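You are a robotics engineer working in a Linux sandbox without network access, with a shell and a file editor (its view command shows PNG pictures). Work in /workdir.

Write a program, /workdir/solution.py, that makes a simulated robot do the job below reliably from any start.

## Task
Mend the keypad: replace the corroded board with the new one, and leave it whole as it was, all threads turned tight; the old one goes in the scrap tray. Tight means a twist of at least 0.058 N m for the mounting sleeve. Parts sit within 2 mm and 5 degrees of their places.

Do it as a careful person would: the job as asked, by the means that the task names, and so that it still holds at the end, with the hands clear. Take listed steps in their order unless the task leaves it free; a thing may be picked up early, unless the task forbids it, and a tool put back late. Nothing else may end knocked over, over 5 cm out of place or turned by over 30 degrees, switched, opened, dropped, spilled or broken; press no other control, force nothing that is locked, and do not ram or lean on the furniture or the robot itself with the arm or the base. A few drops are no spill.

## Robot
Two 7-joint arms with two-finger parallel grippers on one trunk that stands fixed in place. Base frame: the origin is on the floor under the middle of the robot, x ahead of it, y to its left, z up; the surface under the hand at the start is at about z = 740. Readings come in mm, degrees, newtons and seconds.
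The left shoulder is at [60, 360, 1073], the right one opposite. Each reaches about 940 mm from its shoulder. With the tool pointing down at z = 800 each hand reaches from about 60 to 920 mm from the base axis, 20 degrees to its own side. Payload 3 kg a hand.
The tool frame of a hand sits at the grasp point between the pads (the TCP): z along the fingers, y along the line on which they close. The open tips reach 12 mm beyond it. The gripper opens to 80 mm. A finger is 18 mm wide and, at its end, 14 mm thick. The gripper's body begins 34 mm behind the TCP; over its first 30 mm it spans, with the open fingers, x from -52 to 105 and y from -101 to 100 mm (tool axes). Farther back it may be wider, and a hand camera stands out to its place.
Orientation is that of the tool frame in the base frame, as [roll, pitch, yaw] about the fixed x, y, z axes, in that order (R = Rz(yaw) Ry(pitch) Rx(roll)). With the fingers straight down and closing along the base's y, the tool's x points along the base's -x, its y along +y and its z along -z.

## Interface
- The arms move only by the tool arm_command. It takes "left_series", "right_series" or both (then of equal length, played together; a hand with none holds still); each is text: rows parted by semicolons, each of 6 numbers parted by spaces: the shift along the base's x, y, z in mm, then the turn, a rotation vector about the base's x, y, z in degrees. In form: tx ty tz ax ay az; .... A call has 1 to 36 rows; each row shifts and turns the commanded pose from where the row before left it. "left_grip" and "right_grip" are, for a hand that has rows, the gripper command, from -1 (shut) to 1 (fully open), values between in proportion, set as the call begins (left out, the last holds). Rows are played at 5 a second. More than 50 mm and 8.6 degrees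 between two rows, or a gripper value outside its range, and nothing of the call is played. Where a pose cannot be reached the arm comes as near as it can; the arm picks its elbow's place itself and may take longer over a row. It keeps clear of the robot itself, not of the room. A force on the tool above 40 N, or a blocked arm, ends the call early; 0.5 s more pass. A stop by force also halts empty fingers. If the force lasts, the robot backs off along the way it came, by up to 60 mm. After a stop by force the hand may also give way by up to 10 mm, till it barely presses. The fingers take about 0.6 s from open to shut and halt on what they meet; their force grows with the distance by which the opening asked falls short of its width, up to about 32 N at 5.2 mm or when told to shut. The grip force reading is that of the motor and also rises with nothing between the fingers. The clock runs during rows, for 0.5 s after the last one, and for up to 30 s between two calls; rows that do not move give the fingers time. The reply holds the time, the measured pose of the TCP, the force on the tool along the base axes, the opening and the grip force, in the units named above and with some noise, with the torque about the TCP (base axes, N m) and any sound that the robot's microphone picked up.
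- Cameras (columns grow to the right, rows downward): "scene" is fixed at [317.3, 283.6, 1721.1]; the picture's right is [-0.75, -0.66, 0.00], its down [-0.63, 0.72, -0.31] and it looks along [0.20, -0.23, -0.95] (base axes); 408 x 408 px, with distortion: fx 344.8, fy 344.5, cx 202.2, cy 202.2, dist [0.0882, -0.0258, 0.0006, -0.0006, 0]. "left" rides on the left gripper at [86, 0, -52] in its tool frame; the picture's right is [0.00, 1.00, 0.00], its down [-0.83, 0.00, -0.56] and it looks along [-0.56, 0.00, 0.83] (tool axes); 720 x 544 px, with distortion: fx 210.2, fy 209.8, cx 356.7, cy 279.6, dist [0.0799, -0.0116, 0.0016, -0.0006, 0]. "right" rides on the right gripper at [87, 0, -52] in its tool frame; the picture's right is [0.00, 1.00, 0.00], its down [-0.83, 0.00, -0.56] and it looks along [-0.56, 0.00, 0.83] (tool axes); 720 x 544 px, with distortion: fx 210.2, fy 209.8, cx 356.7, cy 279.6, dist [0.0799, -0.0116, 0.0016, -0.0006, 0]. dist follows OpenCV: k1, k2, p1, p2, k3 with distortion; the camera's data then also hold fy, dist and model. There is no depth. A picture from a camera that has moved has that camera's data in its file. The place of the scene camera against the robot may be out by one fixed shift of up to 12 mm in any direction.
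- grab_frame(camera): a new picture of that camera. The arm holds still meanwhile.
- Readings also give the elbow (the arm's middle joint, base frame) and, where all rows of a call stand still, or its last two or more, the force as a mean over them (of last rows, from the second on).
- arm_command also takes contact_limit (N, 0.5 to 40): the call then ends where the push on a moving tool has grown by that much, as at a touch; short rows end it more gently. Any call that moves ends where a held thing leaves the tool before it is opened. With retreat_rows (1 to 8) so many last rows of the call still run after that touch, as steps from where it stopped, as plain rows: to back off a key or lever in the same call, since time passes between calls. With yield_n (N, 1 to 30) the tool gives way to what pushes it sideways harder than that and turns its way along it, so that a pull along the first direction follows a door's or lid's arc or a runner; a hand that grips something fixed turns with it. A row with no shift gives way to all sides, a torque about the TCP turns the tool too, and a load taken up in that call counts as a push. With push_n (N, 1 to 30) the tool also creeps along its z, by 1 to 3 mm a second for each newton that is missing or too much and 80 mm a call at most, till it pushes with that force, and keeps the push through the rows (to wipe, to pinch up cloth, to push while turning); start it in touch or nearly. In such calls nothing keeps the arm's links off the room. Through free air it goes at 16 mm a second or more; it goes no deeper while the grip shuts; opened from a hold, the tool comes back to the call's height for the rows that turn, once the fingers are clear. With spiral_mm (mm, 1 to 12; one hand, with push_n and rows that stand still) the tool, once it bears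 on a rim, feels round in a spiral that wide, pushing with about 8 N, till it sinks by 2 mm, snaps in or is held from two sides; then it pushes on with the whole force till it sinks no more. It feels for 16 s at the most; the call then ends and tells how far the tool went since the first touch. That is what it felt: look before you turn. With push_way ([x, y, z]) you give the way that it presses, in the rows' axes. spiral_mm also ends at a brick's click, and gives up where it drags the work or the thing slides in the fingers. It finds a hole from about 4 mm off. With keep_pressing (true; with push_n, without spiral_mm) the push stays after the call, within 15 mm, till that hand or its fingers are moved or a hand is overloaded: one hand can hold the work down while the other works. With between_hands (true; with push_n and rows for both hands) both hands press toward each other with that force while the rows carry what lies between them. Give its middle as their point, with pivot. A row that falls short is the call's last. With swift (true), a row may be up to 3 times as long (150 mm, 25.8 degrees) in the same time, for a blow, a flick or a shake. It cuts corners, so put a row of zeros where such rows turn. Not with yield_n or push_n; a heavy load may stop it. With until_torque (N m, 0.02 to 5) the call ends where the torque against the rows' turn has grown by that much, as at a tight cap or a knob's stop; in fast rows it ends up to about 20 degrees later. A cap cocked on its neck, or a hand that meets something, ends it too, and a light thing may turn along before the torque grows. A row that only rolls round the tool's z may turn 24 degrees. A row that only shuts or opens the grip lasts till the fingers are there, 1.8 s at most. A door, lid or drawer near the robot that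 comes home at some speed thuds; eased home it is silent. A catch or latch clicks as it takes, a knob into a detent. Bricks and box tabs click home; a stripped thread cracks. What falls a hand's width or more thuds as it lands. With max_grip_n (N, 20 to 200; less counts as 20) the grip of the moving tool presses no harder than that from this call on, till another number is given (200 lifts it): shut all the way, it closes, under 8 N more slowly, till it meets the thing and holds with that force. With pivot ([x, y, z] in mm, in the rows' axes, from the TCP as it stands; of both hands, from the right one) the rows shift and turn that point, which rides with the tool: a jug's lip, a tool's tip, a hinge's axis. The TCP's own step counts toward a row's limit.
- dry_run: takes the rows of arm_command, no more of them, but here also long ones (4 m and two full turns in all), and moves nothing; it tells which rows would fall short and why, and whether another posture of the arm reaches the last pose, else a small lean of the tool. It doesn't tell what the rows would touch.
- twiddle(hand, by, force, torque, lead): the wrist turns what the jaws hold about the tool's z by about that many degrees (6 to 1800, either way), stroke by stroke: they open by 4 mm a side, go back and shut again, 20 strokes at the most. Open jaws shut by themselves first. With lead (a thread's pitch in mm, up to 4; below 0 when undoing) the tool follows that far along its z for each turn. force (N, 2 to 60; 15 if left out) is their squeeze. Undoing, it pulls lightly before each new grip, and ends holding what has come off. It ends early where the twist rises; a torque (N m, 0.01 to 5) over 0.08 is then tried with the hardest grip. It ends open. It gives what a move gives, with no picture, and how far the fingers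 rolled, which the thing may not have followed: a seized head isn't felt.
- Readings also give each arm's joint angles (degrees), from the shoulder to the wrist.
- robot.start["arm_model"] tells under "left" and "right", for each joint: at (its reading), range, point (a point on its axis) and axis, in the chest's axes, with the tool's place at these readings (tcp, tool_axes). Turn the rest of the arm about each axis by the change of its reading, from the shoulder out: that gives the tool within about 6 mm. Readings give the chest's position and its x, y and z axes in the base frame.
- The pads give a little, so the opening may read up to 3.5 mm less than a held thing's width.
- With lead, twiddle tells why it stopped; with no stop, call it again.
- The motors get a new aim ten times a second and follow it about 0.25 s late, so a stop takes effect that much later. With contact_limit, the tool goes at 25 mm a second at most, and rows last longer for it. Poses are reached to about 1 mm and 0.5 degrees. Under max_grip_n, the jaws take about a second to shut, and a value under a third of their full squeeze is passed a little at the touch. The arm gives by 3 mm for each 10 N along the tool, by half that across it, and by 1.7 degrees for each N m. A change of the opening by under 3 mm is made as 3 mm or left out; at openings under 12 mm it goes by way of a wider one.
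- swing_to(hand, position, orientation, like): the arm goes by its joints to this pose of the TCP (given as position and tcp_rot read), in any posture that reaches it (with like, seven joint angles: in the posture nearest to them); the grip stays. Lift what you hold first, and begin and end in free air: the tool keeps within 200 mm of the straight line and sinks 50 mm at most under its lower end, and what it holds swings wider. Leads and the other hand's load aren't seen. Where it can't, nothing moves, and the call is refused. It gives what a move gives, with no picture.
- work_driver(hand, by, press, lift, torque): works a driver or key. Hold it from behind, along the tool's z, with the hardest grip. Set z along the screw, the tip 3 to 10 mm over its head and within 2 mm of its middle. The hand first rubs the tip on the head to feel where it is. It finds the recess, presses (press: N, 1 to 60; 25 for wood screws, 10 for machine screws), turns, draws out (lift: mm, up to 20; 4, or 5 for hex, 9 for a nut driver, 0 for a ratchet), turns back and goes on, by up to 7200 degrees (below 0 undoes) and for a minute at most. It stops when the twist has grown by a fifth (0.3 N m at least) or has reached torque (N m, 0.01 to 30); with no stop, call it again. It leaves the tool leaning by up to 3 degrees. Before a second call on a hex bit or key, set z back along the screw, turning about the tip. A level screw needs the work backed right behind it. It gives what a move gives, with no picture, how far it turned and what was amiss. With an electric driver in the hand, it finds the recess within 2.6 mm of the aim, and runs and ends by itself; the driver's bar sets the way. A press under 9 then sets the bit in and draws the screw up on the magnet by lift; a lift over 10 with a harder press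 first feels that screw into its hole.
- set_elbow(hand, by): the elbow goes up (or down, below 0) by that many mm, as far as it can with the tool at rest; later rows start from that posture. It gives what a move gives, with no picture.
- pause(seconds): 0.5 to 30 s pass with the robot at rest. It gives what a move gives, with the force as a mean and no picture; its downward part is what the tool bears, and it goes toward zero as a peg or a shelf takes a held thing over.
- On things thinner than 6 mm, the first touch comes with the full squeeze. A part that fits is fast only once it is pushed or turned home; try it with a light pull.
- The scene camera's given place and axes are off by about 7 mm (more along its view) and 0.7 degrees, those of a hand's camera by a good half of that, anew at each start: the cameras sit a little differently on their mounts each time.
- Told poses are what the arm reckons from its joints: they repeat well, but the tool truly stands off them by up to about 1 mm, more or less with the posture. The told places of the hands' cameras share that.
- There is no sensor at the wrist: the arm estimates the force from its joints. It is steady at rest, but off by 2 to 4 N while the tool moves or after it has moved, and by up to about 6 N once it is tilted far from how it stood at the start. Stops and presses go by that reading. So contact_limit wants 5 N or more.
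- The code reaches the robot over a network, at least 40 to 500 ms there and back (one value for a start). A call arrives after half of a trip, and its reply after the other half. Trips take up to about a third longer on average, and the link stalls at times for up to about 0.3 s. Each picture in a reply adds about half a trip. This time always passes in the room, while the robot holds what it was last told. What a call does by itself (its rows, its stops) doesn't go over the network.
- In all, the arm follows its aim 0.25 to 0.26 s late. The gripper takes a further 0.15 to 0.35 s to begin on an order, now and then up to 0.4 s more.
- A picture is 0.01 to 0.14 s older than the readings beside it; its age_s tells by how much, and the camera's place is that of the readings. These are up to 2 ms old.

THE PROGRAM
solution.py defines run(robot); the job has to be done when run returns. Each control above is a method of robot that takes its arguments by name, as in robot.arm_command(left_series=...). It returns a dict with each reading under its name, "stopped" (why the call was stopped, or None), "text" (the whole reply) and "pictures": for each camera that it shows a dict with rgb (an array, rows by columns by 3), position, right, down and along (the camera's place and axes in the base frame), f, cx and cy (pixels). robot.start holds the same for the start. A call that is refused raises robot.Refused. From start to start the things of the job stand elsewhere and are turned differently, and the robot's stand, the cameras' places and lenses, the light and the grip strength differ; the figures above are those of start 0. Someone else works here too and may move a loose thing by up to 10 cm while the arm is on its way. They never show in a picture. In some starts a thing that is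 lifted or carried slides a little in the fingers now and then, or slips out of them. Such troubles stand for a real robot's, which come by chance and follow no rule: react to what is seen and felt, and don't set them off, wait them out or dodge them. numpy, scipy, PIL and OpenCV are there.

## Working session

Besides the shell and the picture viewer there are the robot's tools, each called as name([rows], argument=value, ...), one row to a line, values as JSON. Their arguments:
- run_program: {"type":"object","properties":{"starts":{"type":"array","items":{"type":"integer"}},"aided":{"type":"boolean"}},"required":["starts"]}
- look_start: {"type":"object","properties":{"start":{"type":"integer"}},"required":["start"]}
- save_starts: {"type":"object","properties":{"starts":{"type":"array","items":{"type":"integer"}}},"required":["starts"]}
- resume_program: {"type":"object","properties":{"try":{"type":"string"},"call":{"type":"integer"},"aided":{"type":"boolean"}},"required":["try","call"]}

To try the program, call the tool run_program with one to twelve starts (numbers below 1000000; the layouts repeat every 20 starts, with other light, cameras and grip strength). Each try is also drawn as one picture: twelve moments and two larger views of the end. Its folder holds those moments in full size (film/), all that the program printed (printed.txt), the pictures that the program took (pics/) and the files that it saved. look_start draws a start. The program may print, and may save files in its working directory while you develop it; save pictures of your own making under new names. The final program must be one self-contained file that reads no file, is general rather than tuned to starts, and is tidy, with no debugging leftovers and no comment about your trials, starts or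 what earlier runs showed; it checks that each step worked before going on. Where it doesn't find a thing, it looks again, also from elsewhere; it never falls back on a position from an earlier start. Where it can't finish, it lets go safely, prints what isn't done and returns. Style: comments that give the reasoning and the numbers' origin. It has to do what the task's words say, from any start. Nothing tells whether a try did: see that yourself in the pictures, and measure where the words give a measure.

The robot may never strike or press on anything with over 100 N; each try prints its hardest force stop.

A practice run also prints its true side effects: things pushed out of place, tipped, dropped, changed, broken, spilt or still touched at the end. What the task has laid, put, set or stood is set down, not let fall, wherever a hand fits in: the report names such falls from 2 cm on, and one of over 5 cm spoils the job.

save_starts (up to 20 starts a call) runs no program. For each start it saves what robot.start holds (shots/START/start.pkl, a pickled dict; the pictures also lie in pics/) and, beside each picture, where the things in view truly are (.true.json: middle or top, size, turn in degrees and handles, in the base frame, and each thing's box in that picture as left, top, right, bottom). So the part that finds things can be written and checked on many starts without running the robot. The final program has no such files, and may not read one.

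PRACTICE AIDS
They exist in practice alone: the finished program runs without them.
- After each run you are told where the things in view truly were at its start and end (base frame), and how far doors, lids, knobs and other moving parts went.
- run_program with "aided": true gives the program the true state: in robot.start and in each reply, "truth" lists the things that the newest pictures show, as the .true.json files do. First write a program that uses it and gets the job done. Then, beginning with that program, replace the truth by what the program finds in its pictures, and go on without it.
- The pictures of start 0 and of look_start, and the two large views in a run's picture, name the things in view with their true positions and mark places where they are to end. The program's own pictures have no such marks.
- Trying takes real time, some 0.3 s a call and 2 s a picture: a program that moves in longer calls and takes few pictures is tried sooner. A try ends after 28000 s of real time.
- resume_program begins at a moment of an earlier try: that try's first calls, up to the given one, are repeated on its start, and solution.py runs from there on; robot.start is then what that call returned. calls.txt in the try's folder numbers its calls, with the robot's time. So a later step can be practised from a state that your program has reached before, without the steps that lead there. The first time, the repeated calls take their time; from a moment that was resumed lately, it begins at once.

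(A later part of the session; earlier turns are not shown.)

View /workdir/pics/a.png

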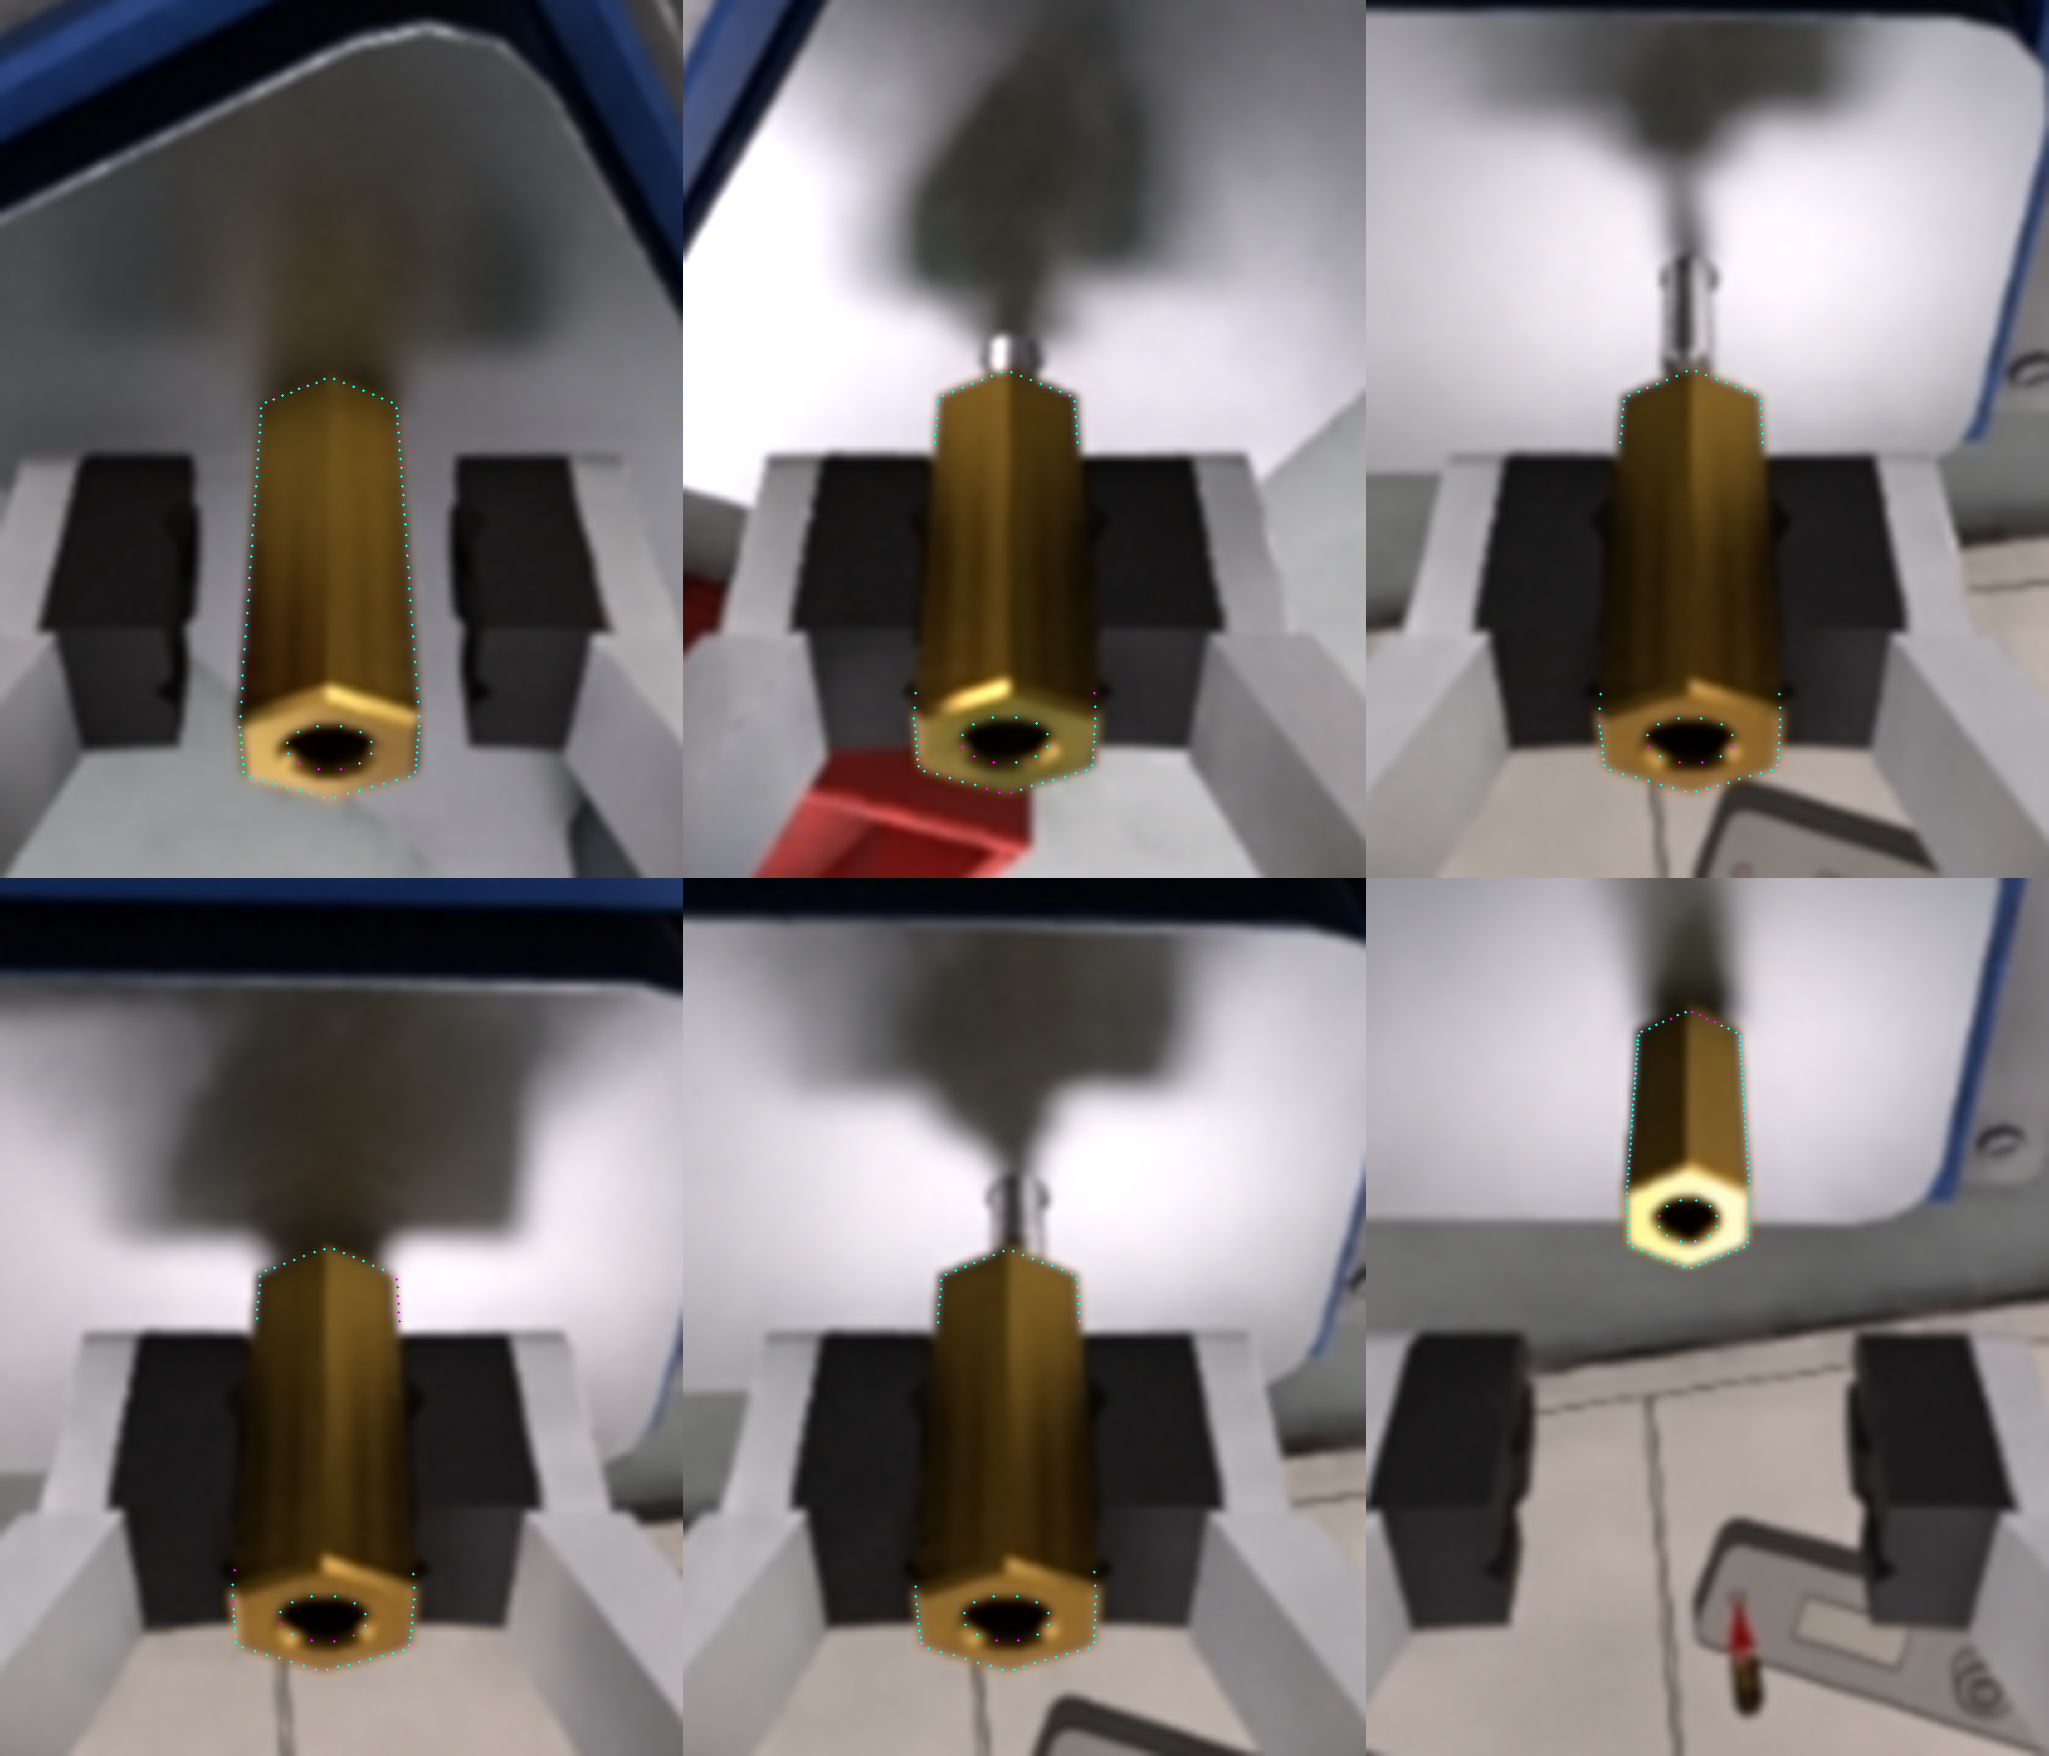

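```bash
cd /workdir && ls && wc -l src/*.py && cat src/10_geometry.py src/20_vision.py
```

```text
dev
dv.py
geo.py
mk.sh
mont.py
old
pics
rf.py
runs
shots
solution.py
src
start0
t1.py
t10.py
t11.py
t12.py
t13.py
t14.py
t2.py
t3.py
t4.py
t5.py
t6.py
t7.py
t8.py
t9.py
truth.py
   85 src/10_geometry.py
  308 src/20_vision.py
   98 src/30_parts.py
  180 src/40_hand.py
  392 src/50_job.py
 1063 total
import numpy as np
import cv2
from scipy.spatial.transform import Rotation


# ---------------------------------------------------------------- geometry
# Poses are 4 x 4 matrices, lengths are mm and angles degrees.

def pose(p=(0, 0, 0), yaw=0.0, turn=None):
    """The pose at p, turned by yaw about z or else by a rotation vector."""
    T = np.eye(4)
    vector = (0, 0, yaw) if turn is None else turn
    T[:3, :3] = Rotation.from_rotvec(vector, degrees=True).as_matrix()
    T[:3, 3] = p
    return T


inv = np.linalg.inv


def apply(T, points):
    return np.asarray(points, float) @ T[:3, :3].T + T[:3, 3]


def turn_between(A, B):
    """The rotation vector, in base axes, that takes pose A's axes to B's."""
    return Rotation.from_matrix(B[:3, :3] @ A[:3, :3].T).as_rotvec(degrees=True)


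def moved(step):
    """The pose made of a shift, step[:3], and a rotation vector, step[3:]."""
    return pose(step[:3], turn=step[3:])


def yaw_of(T):
    return float(np.degrees(np.arctan2(-T[0, 1], T[1, 1])))


def tilt_of(T):
    return float(np.degrees(np.arccos(np.clip(T[2, 2], -1, 1))))


def raised(T, by):
    return pose((0, 0, by)) @ T


def at_height(T, z):
    return raised(T, z - T[2, 3])


def levelled(T):
    return pose(T[:3, 3], yaw_of(T))


def apart(A, B):
    """The distance between two poses as seen from above."""
    return float(np.hypot(*(A[:2, 3] - B[:2, 3])))


def wrap(angle, period=360.0):
    return (angle + period / 2) % period - period / 2


def unit(v):
    v = np.asarray(v, float)
    return v / np.maximum(np.linalg.norm(v, axis=-1, keepdims=True), 1e-9)


def rect(x0, x1, y0, y1):
    """Outlines run anticlockwise, seen from above."""
    return np.array([(x0, y0), (x1, y0), (x1, y1), (x0, y1)], float)


def ring(x, y, radius, sides=16):
    a = np.arange(sides) * 2 * np.pi / sides
    return np.c_[x + radius * np.cos(a), y + radius * np.sin(a)]


def rounded(half_x, half_y, radius):
    points = []
    for k, (sx, sy) in enumerate(((1, 1), (-1, 1), (-1, -1), (1, -1))):
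        a = np.radians(90 * k + np.linspace(0, 90, 5))
        points += list(np.c_[sx * (half_x - radius) + radius * np.cos(a),
                             sy * (half_y - radius) + radius * np.sin(a)])
    return np.array(points)


# ---------------------------------------------------------------- seeing
# Things are placed by laying their known edges onto the edges of a picture.

# What tells an edge's inner side from its outer one, as weights of R, G, B.
LIGHT = np.array([1, 1, 1]) / 3
DARK = -LIGHT
GREEN = np.array([-0.7, 1.0, -0.3])
ORANGE = np.array([0.6, -0.1, -0.5])
YELLOW = np.array([0.4, 0.3, -0.7])
BLUE = np.array([-0.7, -0.3, 1.0])
RED = np.array([0.8, -0.5, -0.3])
EITHER = np.zeros(3)    # any change of colour will do


def stroke(a, b, colour, step):
    """Points along an edge, each with the edge's direction and its colour."""
    a, b = np.asarray(a, float), np.asarray(b, float)
    count = max(1, int(np.linalg.norm(b - a) / step))
    at = (np.arange(count) + 0.5) / count
    return np.c_[a + np.outer(at, b - a), np.tile(np.r_[unit(b - a), colour], (count, 1))]


class Shape:
    """Edges to look for, and convex solids that may hide them."""

    def __init__(self):
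        self.fixed = np.zeros((0, 9))
        self.solids, self.bodies = [], []

    def line(self, a, b, colour, step=1.5):
        """An edge with the given colour on its left, going from a to b."""
        self.fixed = np.vstack([self.fixed, stroke(a, b, colour, step)])
        return self

    def outline(self, corners, z, colour, step=1.5):
        for a, b in zip(corners, np.roll(corners, -1, axis=0)):
            self.line((*a, z), (*b, z), colour, step)
        return self

    def solid(self, corners, z0, z1):
        """A prism, kept as the planes that bound it."""
        side = np.roll(corners, -1, axis=0) - corners
        out = unit(np.c_[side[:, 1], -side[:, 0], np.zeros(len(side))])
        normals = np.vstack([out, (0, 0, 1), (0, 0, -1)])
        offsets = np.r_[(out[:, :2] * corners).sum(axis=1), z1, -z0]
        self.solids.append((normals, offsets))
        return self

    def body(self, corners, z0, z1, colour, step=1.5):
        """A prism of one colour all over, which shows by its silhouette."""
        self.bodies.append((corners, z0, z1, colour, step))
        return self.solid(corners, z0, z1)

    def edges(self, eye):
        """Points, directions and colours of the edges as seen from eye."""
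        found = [self.fixed]
        for corners, z0, z1, colour, step in self.bodies:
            ends = np.roll(corners, -1, axis=0)
            side, sight = ends - corners, eye[:2] - corners
            faces = side[:, 1] * sight[:, 0] > side[:, 0] * sight[:, 1]
            # A side that faces the eye ends at its foot, any other at its top.
            level = np.where(faces, z0 if eye[2] > z0 else z1, z1 if eye[2] > z0 else z0)
            for a, b, z, then in zip(corners, ends, level, np.roll(level, -1)):
                found.append(stroke((*a, z), (*b, z), colour, step))
                if abs(then - z) > step:
                    found.append(stroke((*b, z), (*b, then), colour, step))
        found = np.vstack(found)
        return found[:, :3], found[:, 3:6], found[:, 6:]

    def hides(self, points, eye, grow=-0.15):
        """Which points lie behind a solid. Solids are shrunk a little by
        default, lest they hide their own edges."""
        hidden = np.zeros(len(points), bool)
        for normals, offsets in self.solids:
            room = offsets + grow - points @ normals.T
            rate = (eye - points) @ normals.T
            at = room / np.where(np.abs(rate) < 1e-9, 1e-9, rate)
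            enter = np.where(rate < -1e-9, at, 0).max(axis=1)
            leave = np.where(rate >= -1e-9, at, 1).min(axis=1)
            hidden |= enter < leave
        return hidden


def gripper(opening):
    """The pads' edges and the hand's bulk, in the hand's frame (see Hand).
    All sizes are measured in the hand cameras' pictures."""
    shape = Shape()
    for side in (1, -1):
        for ends in (((-9.1, 7.5, -9.15), (-9.1, 0.5, -9.15)), ((-9.1, 9.26, 5.2), (-9.1, 9.26, -8.8)),
                     ((6.7, 8.2, 5.65), (-7.3, 8.2, 5.65)), ((8.5, 1, 5.55), (8.5, 7.5, 5.55))):
            a, b = (np.add(p, (0, opening / 2, 0)) * (1, side, 1) for p in ends[::side])
            shape.line(a, b, DARK, 1.0)
        for inner, outer, half, z0, z1 in ((-0.5, 14, 8.8, -9, 5.5), (7, 20, 8.4, 5.5, 14), (11, 27, 10, 14, 40)):
            across = sorted((side * (opening / 2 + inner), side * (opening / 2 + outer)))
            shape.solid(rect(-half, half, *across), z0, z1)
    return shape.solid(rect(-28, 28, -105, 105), 36, 100)


def camera_pose(picture):
    T = pose(picture["position"])
    axes = np.c_[picture["right"], picture["down"], picture["along"]]
    T[:3, :3] = Rotation.from_matrix(axes).as_matrix()
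    return T


class View:
    """One picture from a hand's camera, with that hand's pose and opening."""

    def __init__(self, picture, hand, mount, opening):
        self.hand, self.camera, self.fingers = hand, hand @ mount, gripper(opening)
        self.K = np.array([[picture["f"], 0, picture["cx"]],
                           [0, picture.get("fy", picture["f"]), picture["cy"]], [0, 0, 1]])
        self.dist = np.array(picture.get("dist", np.zeros(5)), float)
        # Most of what is seen is the grey bench: making that a neutral 128
        # takes out exposure and colour cast.
        rgb = np.asarray(picture["rgb"], np.float32)
        few = rgb[:int(0.65 * len(rgb)):4, ::4].reshape(-1, 3)
        grey = few[(np.ptp(few, axis=1) < 0.3 * few.max(axis=1)) & (few.max(axis=1) > 50)]
        gain = 128 / np.median(grey, axis=0) if len(grey) > 200 else np.ones(3)
        self.image = cv2.GaussianBlur(rgb * gain.astype(np.float32), (0, 0), 0.6)

    @property
    def eye(self):
        return self.camera[:3, 3]

    def project(self, points):
        """Pixels of points in the base frame; NaN outside the field of view."""
        q = apply(inv(self.camera), points)
        z = np.where(q[..., 2] > 1, q[..., 2], np.nan)
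        x, y = q[..., 0] / z, q[..., 1] / z
        k1, k2, p1, p2, k3 = self.dist
        r = x * x + y * y
        r = np.where(r < 3.5, r, np.nan)    # farther out the lens model folds back
        g = 1 + r * (k1 + r * (k2 + r * k3))
        return np.stack([self.K[0, 0] * (x * g + 2 * p1 * x * y + p2 * (r + 2 * x * x)) + self.K[0, 2],
                         self.K[1, 1] * (y * g + p1 * (r + 2 * y * y) + 2 * p2 * x * y) + self.K[1, 2]], -1)

    def sample(self, pixels):
        at = np.nan_to_num(pixels, nan=-10).astype(np.float32)
        return cv2.remap(self.image, at[..., 0], at[..., 1], cv2.INTER_LINEAR,
                         borderMode=cv2.BORDER_REPLICATE)

    def inside(self, pixels, margin=4):
        rows, columns = self.image.shape[:2]
        u, v = pixels[..., 0], pixels[..., 1]
        return (u > margin) & (v > margin) & (u < columns - margin) & (v < rows - margin)

    def screened(self, points, screens=()):
        """Which points the fingers hide, or other shapes at their poses."""
        hidden = np.zeros(len(points), bool)
        for shape, T in ((self.fingers, self.hand), *screens):
            hidden |= shape.hides(apply(inv(T), points), apply(inv(T), self.eye), 0.7)
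        return hidden

    def edges(self, shape, T, screens=()):
        """The shape's edges that this view can show with the shape at T."""
        eye = apply(inv(T), self.eye)
        points, along, colour = shape.edges(eye)
        keep = self.inside(self.project(apply(T, points)))
        if shape is not self.fingers:
            keep &= ~shape.hides(points, eye) & ~self.screened(apply(T, points), screens)
        return points[keep], along[keep], colour[keep]


def step_height(fall, colour):
    """How much of a fall of colour across an edge is of the kind expected."""
    return np.where(colour.any(axis=-1), (fall * colour).sum(axis=-1), 0.4 * np.linalg.norm(fall, axis=-1))


class Match:
    """A shape's visible edge points and how far the picture's edges lie off them."""

    def __init__(self, view, shape, T, reach, screens=()):
        self.points, along, colour = view.edges(shape, T, screens)
        self.pixel, self.count = view.project(apply(T, self.points)), len(self.points)
        self.normal, self.off, self.weight = np.zeros((0, 2)), np.zeros(0), np.zeros(0)
        if not self.count:
            return
        tangent = np.nan_to_num(unit(view.project(apply(T, self.points + 0.1 * along)) - self.pixel))
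        self.normal = np.c_[-tangent[:, 1], tangent[:, 0]]
        # Colour profiles across the edge, in half pixels, three side by side.
        steps = np.arange(-reach - 1, reach + 1.01, 0.5)
        across = self.pixel[:, None] + steps[:, None] * self.normal[:, None]
        profile = sum(view.sample(across + side * tangent[:, None]) for side in (-1, 0, 1)) / 3
        strength = step_height(profile[:, :-2] - profile[:, 2:], colour[:, None])
        steps = steps[1:-1]
        # The clearest step wins, with a leaning to the nearest.
        middle = strength[:, 1:-1]
        peak = (middle >= strength[:, :-2]) & (middle > strength[:, 2:])
        worth = np.where(peak, np.sqrt(np.maximum(middle, 0)) * np.exp(-(steps[1:-1] / reach) ** 2), 0)
        k, n = worth.argmax(axis=1) + 1, np.arange(self.count)
        a, b, c = strength[n, k - 1], strength[n, k], strength[n, k + 1]
        self.off = steps[k] + 0.25 * np.clip((c - a) / np.maximum(2 * b - a - c, 1e-6), -1, 1)
        # Grain makes steps of up to about 2 grey levels.
        self.weight = np.clip((b - 2) / 5, 0, 1) * (worth.max(axis=1) > 0)

    def hits(self, within=0.9):
        return float((np.minimum(1, 2 * self.weight) * (np.abs(self.off) < within)).sum())


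def adjust(terms, stiffness, reaches, screens=()):
    """Least squares over a few numbers x. terms(x) lists (view, shape, pose),
    and stiffness (pixels for each unit) ties x to zero. Edges are sought anew
    at each reach (pixels), and those far off the rest are dropped."""
    x = np.zeros(len(stiffness))
    prior = np.diag(np.square(stiffness))
    for reach in reaches:
        matches = [Match(view, shape, T, reach, screens) for view, shape, T in terms(x)]

        def shifts(x):
            return np.nan_to_num(np.concatenate([
                ((view.project(apply(T, m.points)) - m.pixel) * m.normal).sum(axis=1)
                for (view, _, T), m in zip(terms(x), matches)]))

        off = np.concatenate([m.off for m in matches])
        weight = np.concatenate([m.weight for m in matches])
        J = np.stack([shifts(x + d) / 0.01 for d in 0.01 * np.eye(len(x))], axis=1)
        step = np.zeros(len(x))
        for width in (1.0, 0.7, 0.5, 0.4):
            w = weight / (1 + ((off - J @ step) / (0.6 * width * reach)) ** 2) ** 2
            step = np.linalg.solve(J.T @ (w[:, None] * J) + prior, J.T @ (w * off) - prior @ x)
        x = x + step
    return x


# How freely a pose may give in a fit: along and about the thing's x, y and z.
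LEVEL = (0.1, 0.1, 3, 20, 20, 0.1)
LOOSE = (0.1, 0.1, 0.3, 0.1, 0.1, 0.1)
WIDE, NEAR = (10, 8, 6, 4, 3, 2, 2), (5, 4, 3, 2, 2)


def fit(views, shape, T, stiffness=LEVEL, reaches=NEAR, screens=()):
    """The pose near T that suits the views, and the share of edges found there."""
    T = T @ moved(adjust(lambda x: [(view, shape, T @ moved(x)) for view in views], stiffness, reaches, screens))
    matches = [Match(view, shape, T, 2, screens) for view in views]
    return T, sum(m.hits() for m in matches) / max(25, sum(m.count for m in matches))


def best_shift(view, shape, T, shifts, gap=3.0):
    """A coarse search: of the given shifts of T, the one at which the colours
    on the two sides of the edges, gap pixels out, differ most as they should."""
    points, along, colour = view.edges(shape, T)
    if len(points) < 10:
        return 0.0, T
    some = slice(None, None, 1 + len(points) // 120)
    placed = apply(T, points[some])
    tangent = unit(view.project(apply(T, points[some] + 0.1 * along[some])) - view.project(placed))
    normal = gap * np.c_[-tangent[:, 1], tangent[:, 0]]
    pixels = view.project(placed + shifts[:, None])
    height = step_height(view.sample(pixels - normal) - view.sample(pixels + normal), colour[some])
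    score = np.clip(height, -10, 20).mean(axis=1)
    return score.max(), pose(shifts[score.argmax()]) @ T


def lattice(*axes):
    """Every point that takes one value from each axis, as an array of rows."""
    return np.stack(np.meshgrid(*axes, indexing="ij"), -1).reshape(-1, len(axes)).astype(float)


class Plan:
    """A view redrawn from straight above, true for things at the height z."""
    CELL = 2.0
    XS, YS = np.arange(150, 960, CELL), np.arange(-640, 700, CELL)

    def __init__(self, view, z):
        self.view = view
        self.points = lattice(self.XS, self.YS, [z]).reshape(len(self.XS), len(self.YS), 3)
        pixels = view.project(self.points)
        self.seen = view.inside(pixels)
        hsv = cv2.cvtColor(np.maximum(view.sample(pixels), 1), cv2.COLOR_RGB2HSV)
        self.hue, self.saturation, self.value = hsv.transpose(2, 0, 1)

    def tinted(self, tint):
        hue, spread, saturation, value = tint
        return (self.seen & (np.abs(wrap(self.hue - hue)) <= spread)
                & (self.saturation >= saturation[0]) & (self.saturation <= saturation[1])
                & (self.value >= value[0]) & (self.value <= value[1]))

    def spots(self, tint, area):
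        """The middles of patches of this tint whose area (mm2) is in the range."""
        mask = cv2.morphologyEx(self.tinted(tint).astype(np.uint8), cv2.MORPH_CLOSE, np.ones((3, 3)))
        count, labels, stats, _ = cv2.connectedComponentsWithStats(mask)
        middles = []
        for k in range(1, count):
            if area[0] <= stats[k, cv2.CC_STAT_AREA] * self.CELL ** 2 <= area[1]:
                patch = self.points[labels == k]
                middles.append(np.r_[cv2.minAreaRect(patch[:, :2].astype(np.float32))[0], patch[0, 2]])
        return middles

    def room(self, taken):
        """A test whether a rectangle (pose, half sizes) shows bare bench all over
        and misses the outlines in taken (pose, corners)."""
        bare = self.seen & (self.saturation < 0.25) & (self.value > 70) & (self.value < 195)
        bare = cv2.morphologyEx(bare.astype(np.uint8), cv2.MORPH_CLOSE, np.ones((2, 2)))
        for T, corners in taken:
            cv2.fillConvexPoly(bare, self.cells(apply(T, np.c_[corners, np.zeros(len(corners))]))[:, ::-1], 0)

        def free(T, half):
            spread = lattice(*(np.linspace(-h, h, int(h / 2) + 1) for h in half), [0])
            rows, columns = self.cells(apply(T, spread)).T
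            return bool(bare[rows, columns].all())
        return free

    def cells(self, points):
        at = np.round((points[:, :2] - (self.XS[0], self.YS[0])) / self.CELL)
        return np.clip(at, 0, (len(self.XS) - 1, len(self.YS) - 1)).astype(np.int32)
```

```bash
cd /workdir && cat src/30_parts.py src/40_hand.py
```

```text
# ---------------------------------------------------------------- the parts
# Sizes are measured in pictures of the parts. A part's origin is the middle of
# its underside; x runs across the panel, away from the robot, and y along it.
# The panel's own origin is on the bench under its middle.

BENCH = 740.0               # given with the task; refined when the panel is found
STUDS = {"left": 112.0, "right": -132.0}
STUD_TOP, PIN_TOP = 44.0, 24.0
BOARD_SEAT, RETAINER_SEAT = pose((0, -70, 15)), pose((0, -70, 17))
PLATE_SEAT = pose((0, 0, 28))
SLEEVE_SEAT = 29.5          # screwed home
PITCH, THREAD = 1.0, 3.3    # a sleeve rises 1 mm a turn and is free after 3.3 mm
FIXTURE = rect(-59, 59, -180, 180)
BENCH_EDGE = -245.0         # the bench's front edge, from the panel's middle


class Part:
    """A thing, and where it was last seen.
    tint: hue, its spread, and the ranges of saturation and brightness of a
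      patch that gives the thing away; area: that patch's range of size, mm2;
      mark: where the patch's middle is on the thing.
    grasps: poses of the hand on the thing, each with the width held there.
    period: the turn after which the thing looks the same."""

    def __init__(self, name, shape, tint, area, mark, half=(0, 0), grasps=(), period=360):
        self.name, self.shape, self.tint, self.area = name, shape, tint, area
        self.mark, self.half, self.grasps, self.period = np.array(mark, float), half, grasps, period
        self.pose = None


def plate_shape(z=0.0):
    shape = Shape().outline(rounded(36, 150, 12.8), z + 1.5, EITHER, 3).solid(rounded(36, 150, 12.8), z, z + 1.5)
    shape.outline(rect(-14.1, 14.1, -92.1, -27.9), z + 1.5, LIGHT, 2)                   # label
    shape.outline(ring(0, 15, 8.2), z + 15.2, DARK).outline(ring(0, 15, 15.1, 24), z + 15.5, EITHER, 3)
    return shape.solid(ring(0, 15, 15), z, z + 15.2)                                    # boss


def shut_panel():
    """Found by the yellow label on its fixture."""
    shape = plate_shape(PLATE_SEAT[2, 3])
    for y in STUDS.values():
        shape.outline(ring(0, y, 3.55, 12), SLEEVE_SEAT + 29.9, DARK)                   # a sleeve's bore
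        shape.solid(ring(0, y, 8.0), SLEEVE_SEAT, SLEEVE_SEAT + 29.9)
    return Part("panel", shape, (50, 12, (0.55, 1), (60, 400)), (250, 1400), (-51, 0, 8))


def housing_shape():
    """What stays in the open housing: brass hub, white box and the studs' collars."""
    shape = Shape().outline(ring(0, 15, 20.1, 32), 24.8, YELLOW, 2).outline(rect(-4.15, 4.15, 10.85, 19.15), 24.8, DARK, 1)
    shape.outline(rect(-14, 14, 42, 78), 24.5, LIGHT, 2)
    for y in STUDS.values():
        shape.outline(ring(0, y, 6.95, 24), 27.8, LIGHT).solid(ring(0, y, 2.8, 8), 28, STUD_TOP)
    return shape


def sleeve(side):
    """A hexagon 14 mm across flats and 30 mm tall, held by its upper half."""
    shape = Shape().body(ring(0, 0, 8.0, 6), 0, 30, YELLOW, 1.0).outline(ring(0, 0, 3.55, 12), 29.9, DARK)
    return Part(side + " sleeve", shape, (44, 14, (0.4, 1), (20, 400)), (80, 1500), (0, 0, 15), (8, 8),
                [(pose((0, 0, 20.5), yaw), 14) for yaw in range(-120, 240, 60)], 60)


# The pads reach 9.2 mm past the hand's point. The grasps below keep them about
# 2 mm off the surface round the handle.

def plate():
    """Held by its round boss, found by its white label."""
    return Part("back plate", plate_shape(), (0, 180, (0, 0.2), (165, 999)), (500, 2600), (0, -60, 1.5), (36, 150),
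                [(pose((0, 15, 13), yaw), 30) for yaw in (0, 45, -45, 90, -90)])


def retainer():
    """Held by the ends of its tab: a finger does not fit between tab and can.
    The pads sit 3 mm off the tab's middle to miss the pin beside it."""
    window = np.array([(-18, -31), (-1, -31), (-1, -43), (22, -43), (22, 22), (-18, 22)], float)
    shape = Shape().outline(rounded(27, 46, 3), 2.5, ORANGE, 2).outline(window, 2.5, -ORANGE, 2)
    shape.outline(rect(-12.8, 8.8, 23.1, 31.7), 10.4, EITHER, 2).solid(rect(-12.8, 8.8, 23.1, 31.7), 0, 10.4)
    return Part("retainer", shape, (21, 9, (0.55, 1), (70, 400)), (1200, 6500), (0, 0, 2.5), (27, 46),
                [(pose((-2, 24.5, 13.3), yaw), 22) for yaw in (90, -90)])


def board(name, colour, tint):
    """Held by its shielding can. The holes would also fit the wrong way round:
    only the white connector tells its ends apart."""
    shape = Shape().outline(rect(-26, 26, -45, 45), 1.6, colour, 2)
    shape.outline(rect(-9, 9, -11, 11), 12, EITHER).solid(rect(-9, 9, -11, 11), 0, 12)
    shape.outline(rect(0, 20, -42, -35), 3, LIGHT, 1.0)
    for side in (1, -1):
        shape.outline(ring(14 * side, 37 * side, 2.4, 8), 1.6, -colour)
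    return Part(name, shape, tint, (1200, 6500), (0, 0, 2), (26, 45),
                [(pose((0, 0, 12.6), yaw), 18 if yaw % 180 else 22) for yaw in (0, 90, -90, 180)])


def tray():
    shape = Shape().body(rect(-55, 55, -75, 75), 0, 28, RED, 3)
    return Part("scrap tray", shape, (0, 11, (0.55, 1), (35, 400)), (7000, 40000), (0, 0, 14), (55, 75), period=180)


# ---------------------------------------------------------------- the hands

class Trouble(Exception):
    """A step cannot be completed."""


class Mishap(Trouble):
    """One attempt went wrong; the step can be begun afresh."""


UPRIGHT = np.diag([-1.0, 1, -1, 1])


class Hand:
    """One arm. Its pose is that of the point between the pads, with z up along
    the fingers and y on their line of closing; at yaw 0 the camera is on the
    robot's side."""

    def __init__(self, robot, side):
        self.robot, self.side = robot, side
        self.sign = 1 if side == "left" else -1
        self.offset = np.eye(4)     # where the pads truly are, from where they are told to be
        self.read(robot.start)
        self.aim = self.pose        # where the arm was last told to be
        self.load = None            # the width of what it carries
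        self.told_mount = inv(self.pose) @ camera_pose(robot.start["pictures"][side])
        self.mount = self.told_mount

    def read(self, reply):
        self.told = pose(reply[self.side + "_position"])
        axes = Rotation.from_euler("xyz", reply[self.side + "_tcp_rot"], degrees=True).as_matrix()
        self.told[:3, :3] = axes @ UPRIGHT[:3, :3]
        self.opening = reply[self.side + "_gripper_width"]
        self.reply = reply

    @property
    def pose(self):
        return self.told @ self.offset

    @property
    def place(self):
        return self.pose[:3, 3]

    def look(self):
        picture = self.robot.grab_frame(camera=self.side)["pictures"][self.side]
        return View(picture, camera_pose(picture) @ inv(self.told_mount) @ self.offset, self.mount, self.opening)

    def winding(self, T):
        """How far the wrist is from the middle of its range with the hand at T.
        The last joint goes 164 degrees either way from there."""
        heading = np.degrees(np.arctan2(T[1, 3] - 360 * self.sign, T[0, 3] - 60))
        return wrap(yaw_of(T) - heading + 45 * self.sign)

    def reaches(self, T):
        return np.hypot(T[0, 3] - 60, T[1, 3] - 360 * self.sign) < 800 and abs(self.winding(T)) < 152

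    def play(self, poses, opening=None, **options):
        """Goes through the poses, one to a row. Tells whether it was stopped."""
        told = [T @ inv(self.offset) for T in [self.aim] + poses]
        rows = [np.r_[B[:3, 3] - A[:3, 3], turn_between(A, B)] for A, B in zip(told, told[1:])]
        if opening is not None:
            options[self.side + "_grip"] = float(np.clip(opening / 40 - 1, -1, 1))
        for first in range(0, len(rows), 36):
            options[self.side + "_series"] = "; ".join(
                " ".join(f"{value:.3f}" for value in row) for row in rows[first:first + 36])
            self.read(self.robot.arm_command(**options))
            if self.reply["stopped"]:
                break
        stopped = bool(self.reply["stopped"]) or np.linalg.norm(self.place - poses[-1][:3, 3]) > 6
        self.aim = self.pose if stopped or "push_n" in options else poses[-1]
        # Jaws that were told to shut close up when their load is gone.
        if self.load and self.opening < self.load - 4:
            self.load = None
            raise Mishap("it slipped out of the fingers")
        return stopped

    def path(self, A, B, pace, turn=8.0):
        """Poses along a straight line, turning the way that the wrist allows."""
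        swing = wrap(yaw_of(B) - yaw_of(A))
        swing += 360 * round((self.winding(B) - self.winding(A) - swing) / 360)
        lean = turn_between(pose(yaw=swing) @ A, B)
        shift = B[:3, 3] - A[:3, 3]
        count = int(max(1, np.ceil(np.linalg.norm(shift) / pace),
                        np.ceil((abs(swing) + np.linalg.norm(lean)) / turn)))
        poses = []
        for t in np.arange(1, count + 1) / count:
            T = pose(turn=t * lean) @ pose(yaw=t * swing) @ A
            T[:3, 3] = A[:3, 3] + t * shift
            poses.append(T)
        return poses

    def move(self, *stops, pace=35.0, opening=None, **options):
        """Goes by straight lines through the stops, pace mm to a row."""
        poses = [self.aim]
        for T in stops:
            poses += self.path(poses[-1], T, pace)
        return self.play(poses[1:], opening, **options)

    def feel(self, shift, limit=6.0):
        """Goes on by this shift until something pushes back. The force reading
        wanders by up to 4 N, hence the limit."""
        start, way = self.aim, unit(shift)
        touched = self.move(pose(shift) @ start, pace=3.0, contact_limit=limit)
        if touched:     # the robot then keeps its aim on the line, level with the hand
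            self.aim = pose(way * ((self.place - start[:3, 3]) @ way)) @ start
        return touched

    def settle(self, T):
        """Friction leaves the arm up to a millimetre off its aim. Steer that out,
        down to the 0.3 mm or so by which it stirs at any order."""
        self.move(T)
        for _ in range(3):
            off, turn = T[:3, 3] - self.place, turn_between(self.pose, T)
            if np.linalg.norm(off[:2]) < 0.45 and abs(turn[2]) < 0.25:
                break
            self.move(pose(0.7 * off) @ self.aim @ pose(yaw=0.7 * turn[2]))

    def shut(self, force=200):
        self.play([self.aim], 0, max_grip_n=force)

    def open(self, opening):
        self.load = None
        self.play([self.aim], opening)

    def roll(self, angle, pitch=0.0, rate=20.0, **options):
        """Turns about the line through the fingers, rising by pitch for each turn."""
        count = int(np.ceil(abs(angle) / rate))
        return count > 0 and self.play([self.aim @ pose((0, 0, pitch * a / 360), a)
                                        for a in np.arange(1, count + 1) * angle / count], **options)

    def find_pads(self):
        """A first correction of the camera's place, which may be 10 mm off: the
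        pads must show where they are known to be."""
        view = self.look()
        steps = np.arange(-12, 12.1, 1.5)
        _, T = best_shift(view, view.fingers, view.hand, lattice(steps, steps, steps), 2.5)
        T, share = fit([view], view.fingers, T, (0.1, 0.1, 0.1, 20, 20, 20))
        if share > 0.6:
            self.mount = inv(T) @ view.camera
        return share > 0.6

    def calibrate(self, views, shape, T):
        """From views of one level thing, taken from one place with the hand
        turned differently: the camera's place and axes, and how far the pads
        stand off the axis that the hand turns about."""
        def terms(x):
            listed = []
            for view in views:
                seen_as = view.camera @ inv(moved(x[:6])) @ inv(view.camera)
                listed += [(view, shape, seen_as @ T @ pose(x[6:9], x[9])),
                           (view, view.fingers, seen_as @ view.hand @ pose((x[10], x[11], 0)))]
            return listed

        x = adjust(terms, [0.1] * 3 + [0.5] * 3 + [0.1] * 4 + [0.5] * 2, (8, 6, 4, 3, 2, 2, 1.5))
        matches = [Match(*term, 2) for term in terms(x)]
        if sum(m.hits() for m in matches) < 0.6 * sum(m.count for m in matches):
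            return None
        change = pose((x[10], x[11], 0))
        self.offset, self.aim = self.offset @ change, self.aim @ change
        self.mount = inv(change) @ self.mount @ moved(x[:6])
        return T @ pose(x[6:9], x[9])


def search(view, part, level, yaws=None, stiffness=LEVEL, enough=0.6):
    """Every place in the view where the part lies at about this level, best first."""
    steps = np.arange(-12, 12.1, 2.0)
    shifts = lattice(steps, steps, [0])
    found = []
    for spot in Plan(view, level + part.mark[2]).spots(part.tint, part.area):
        guesses = [best_shift(view, part.shape, pose(spot, yaw) @ pose(-part.mark), shifts)
                   for yaw in (np.arange(0, part.period, 5) if yaws is None else yaws)]
        guesses.sort(key=lambda guess: -guess[0])
        tried = []
        for _, T in guesses:
            if len(tried) < 4 and all(abs(wrap(yaw_of(T) - yaw, part.period)) > 12 for yaw in tried):
                tried.append(yaw_of(T))
                found.append(fit([view], part.shape, T, stiffness, WIDE))
    return sorted((item for item in found if item[1] >= enough), key=lambda item: -item[1])
```

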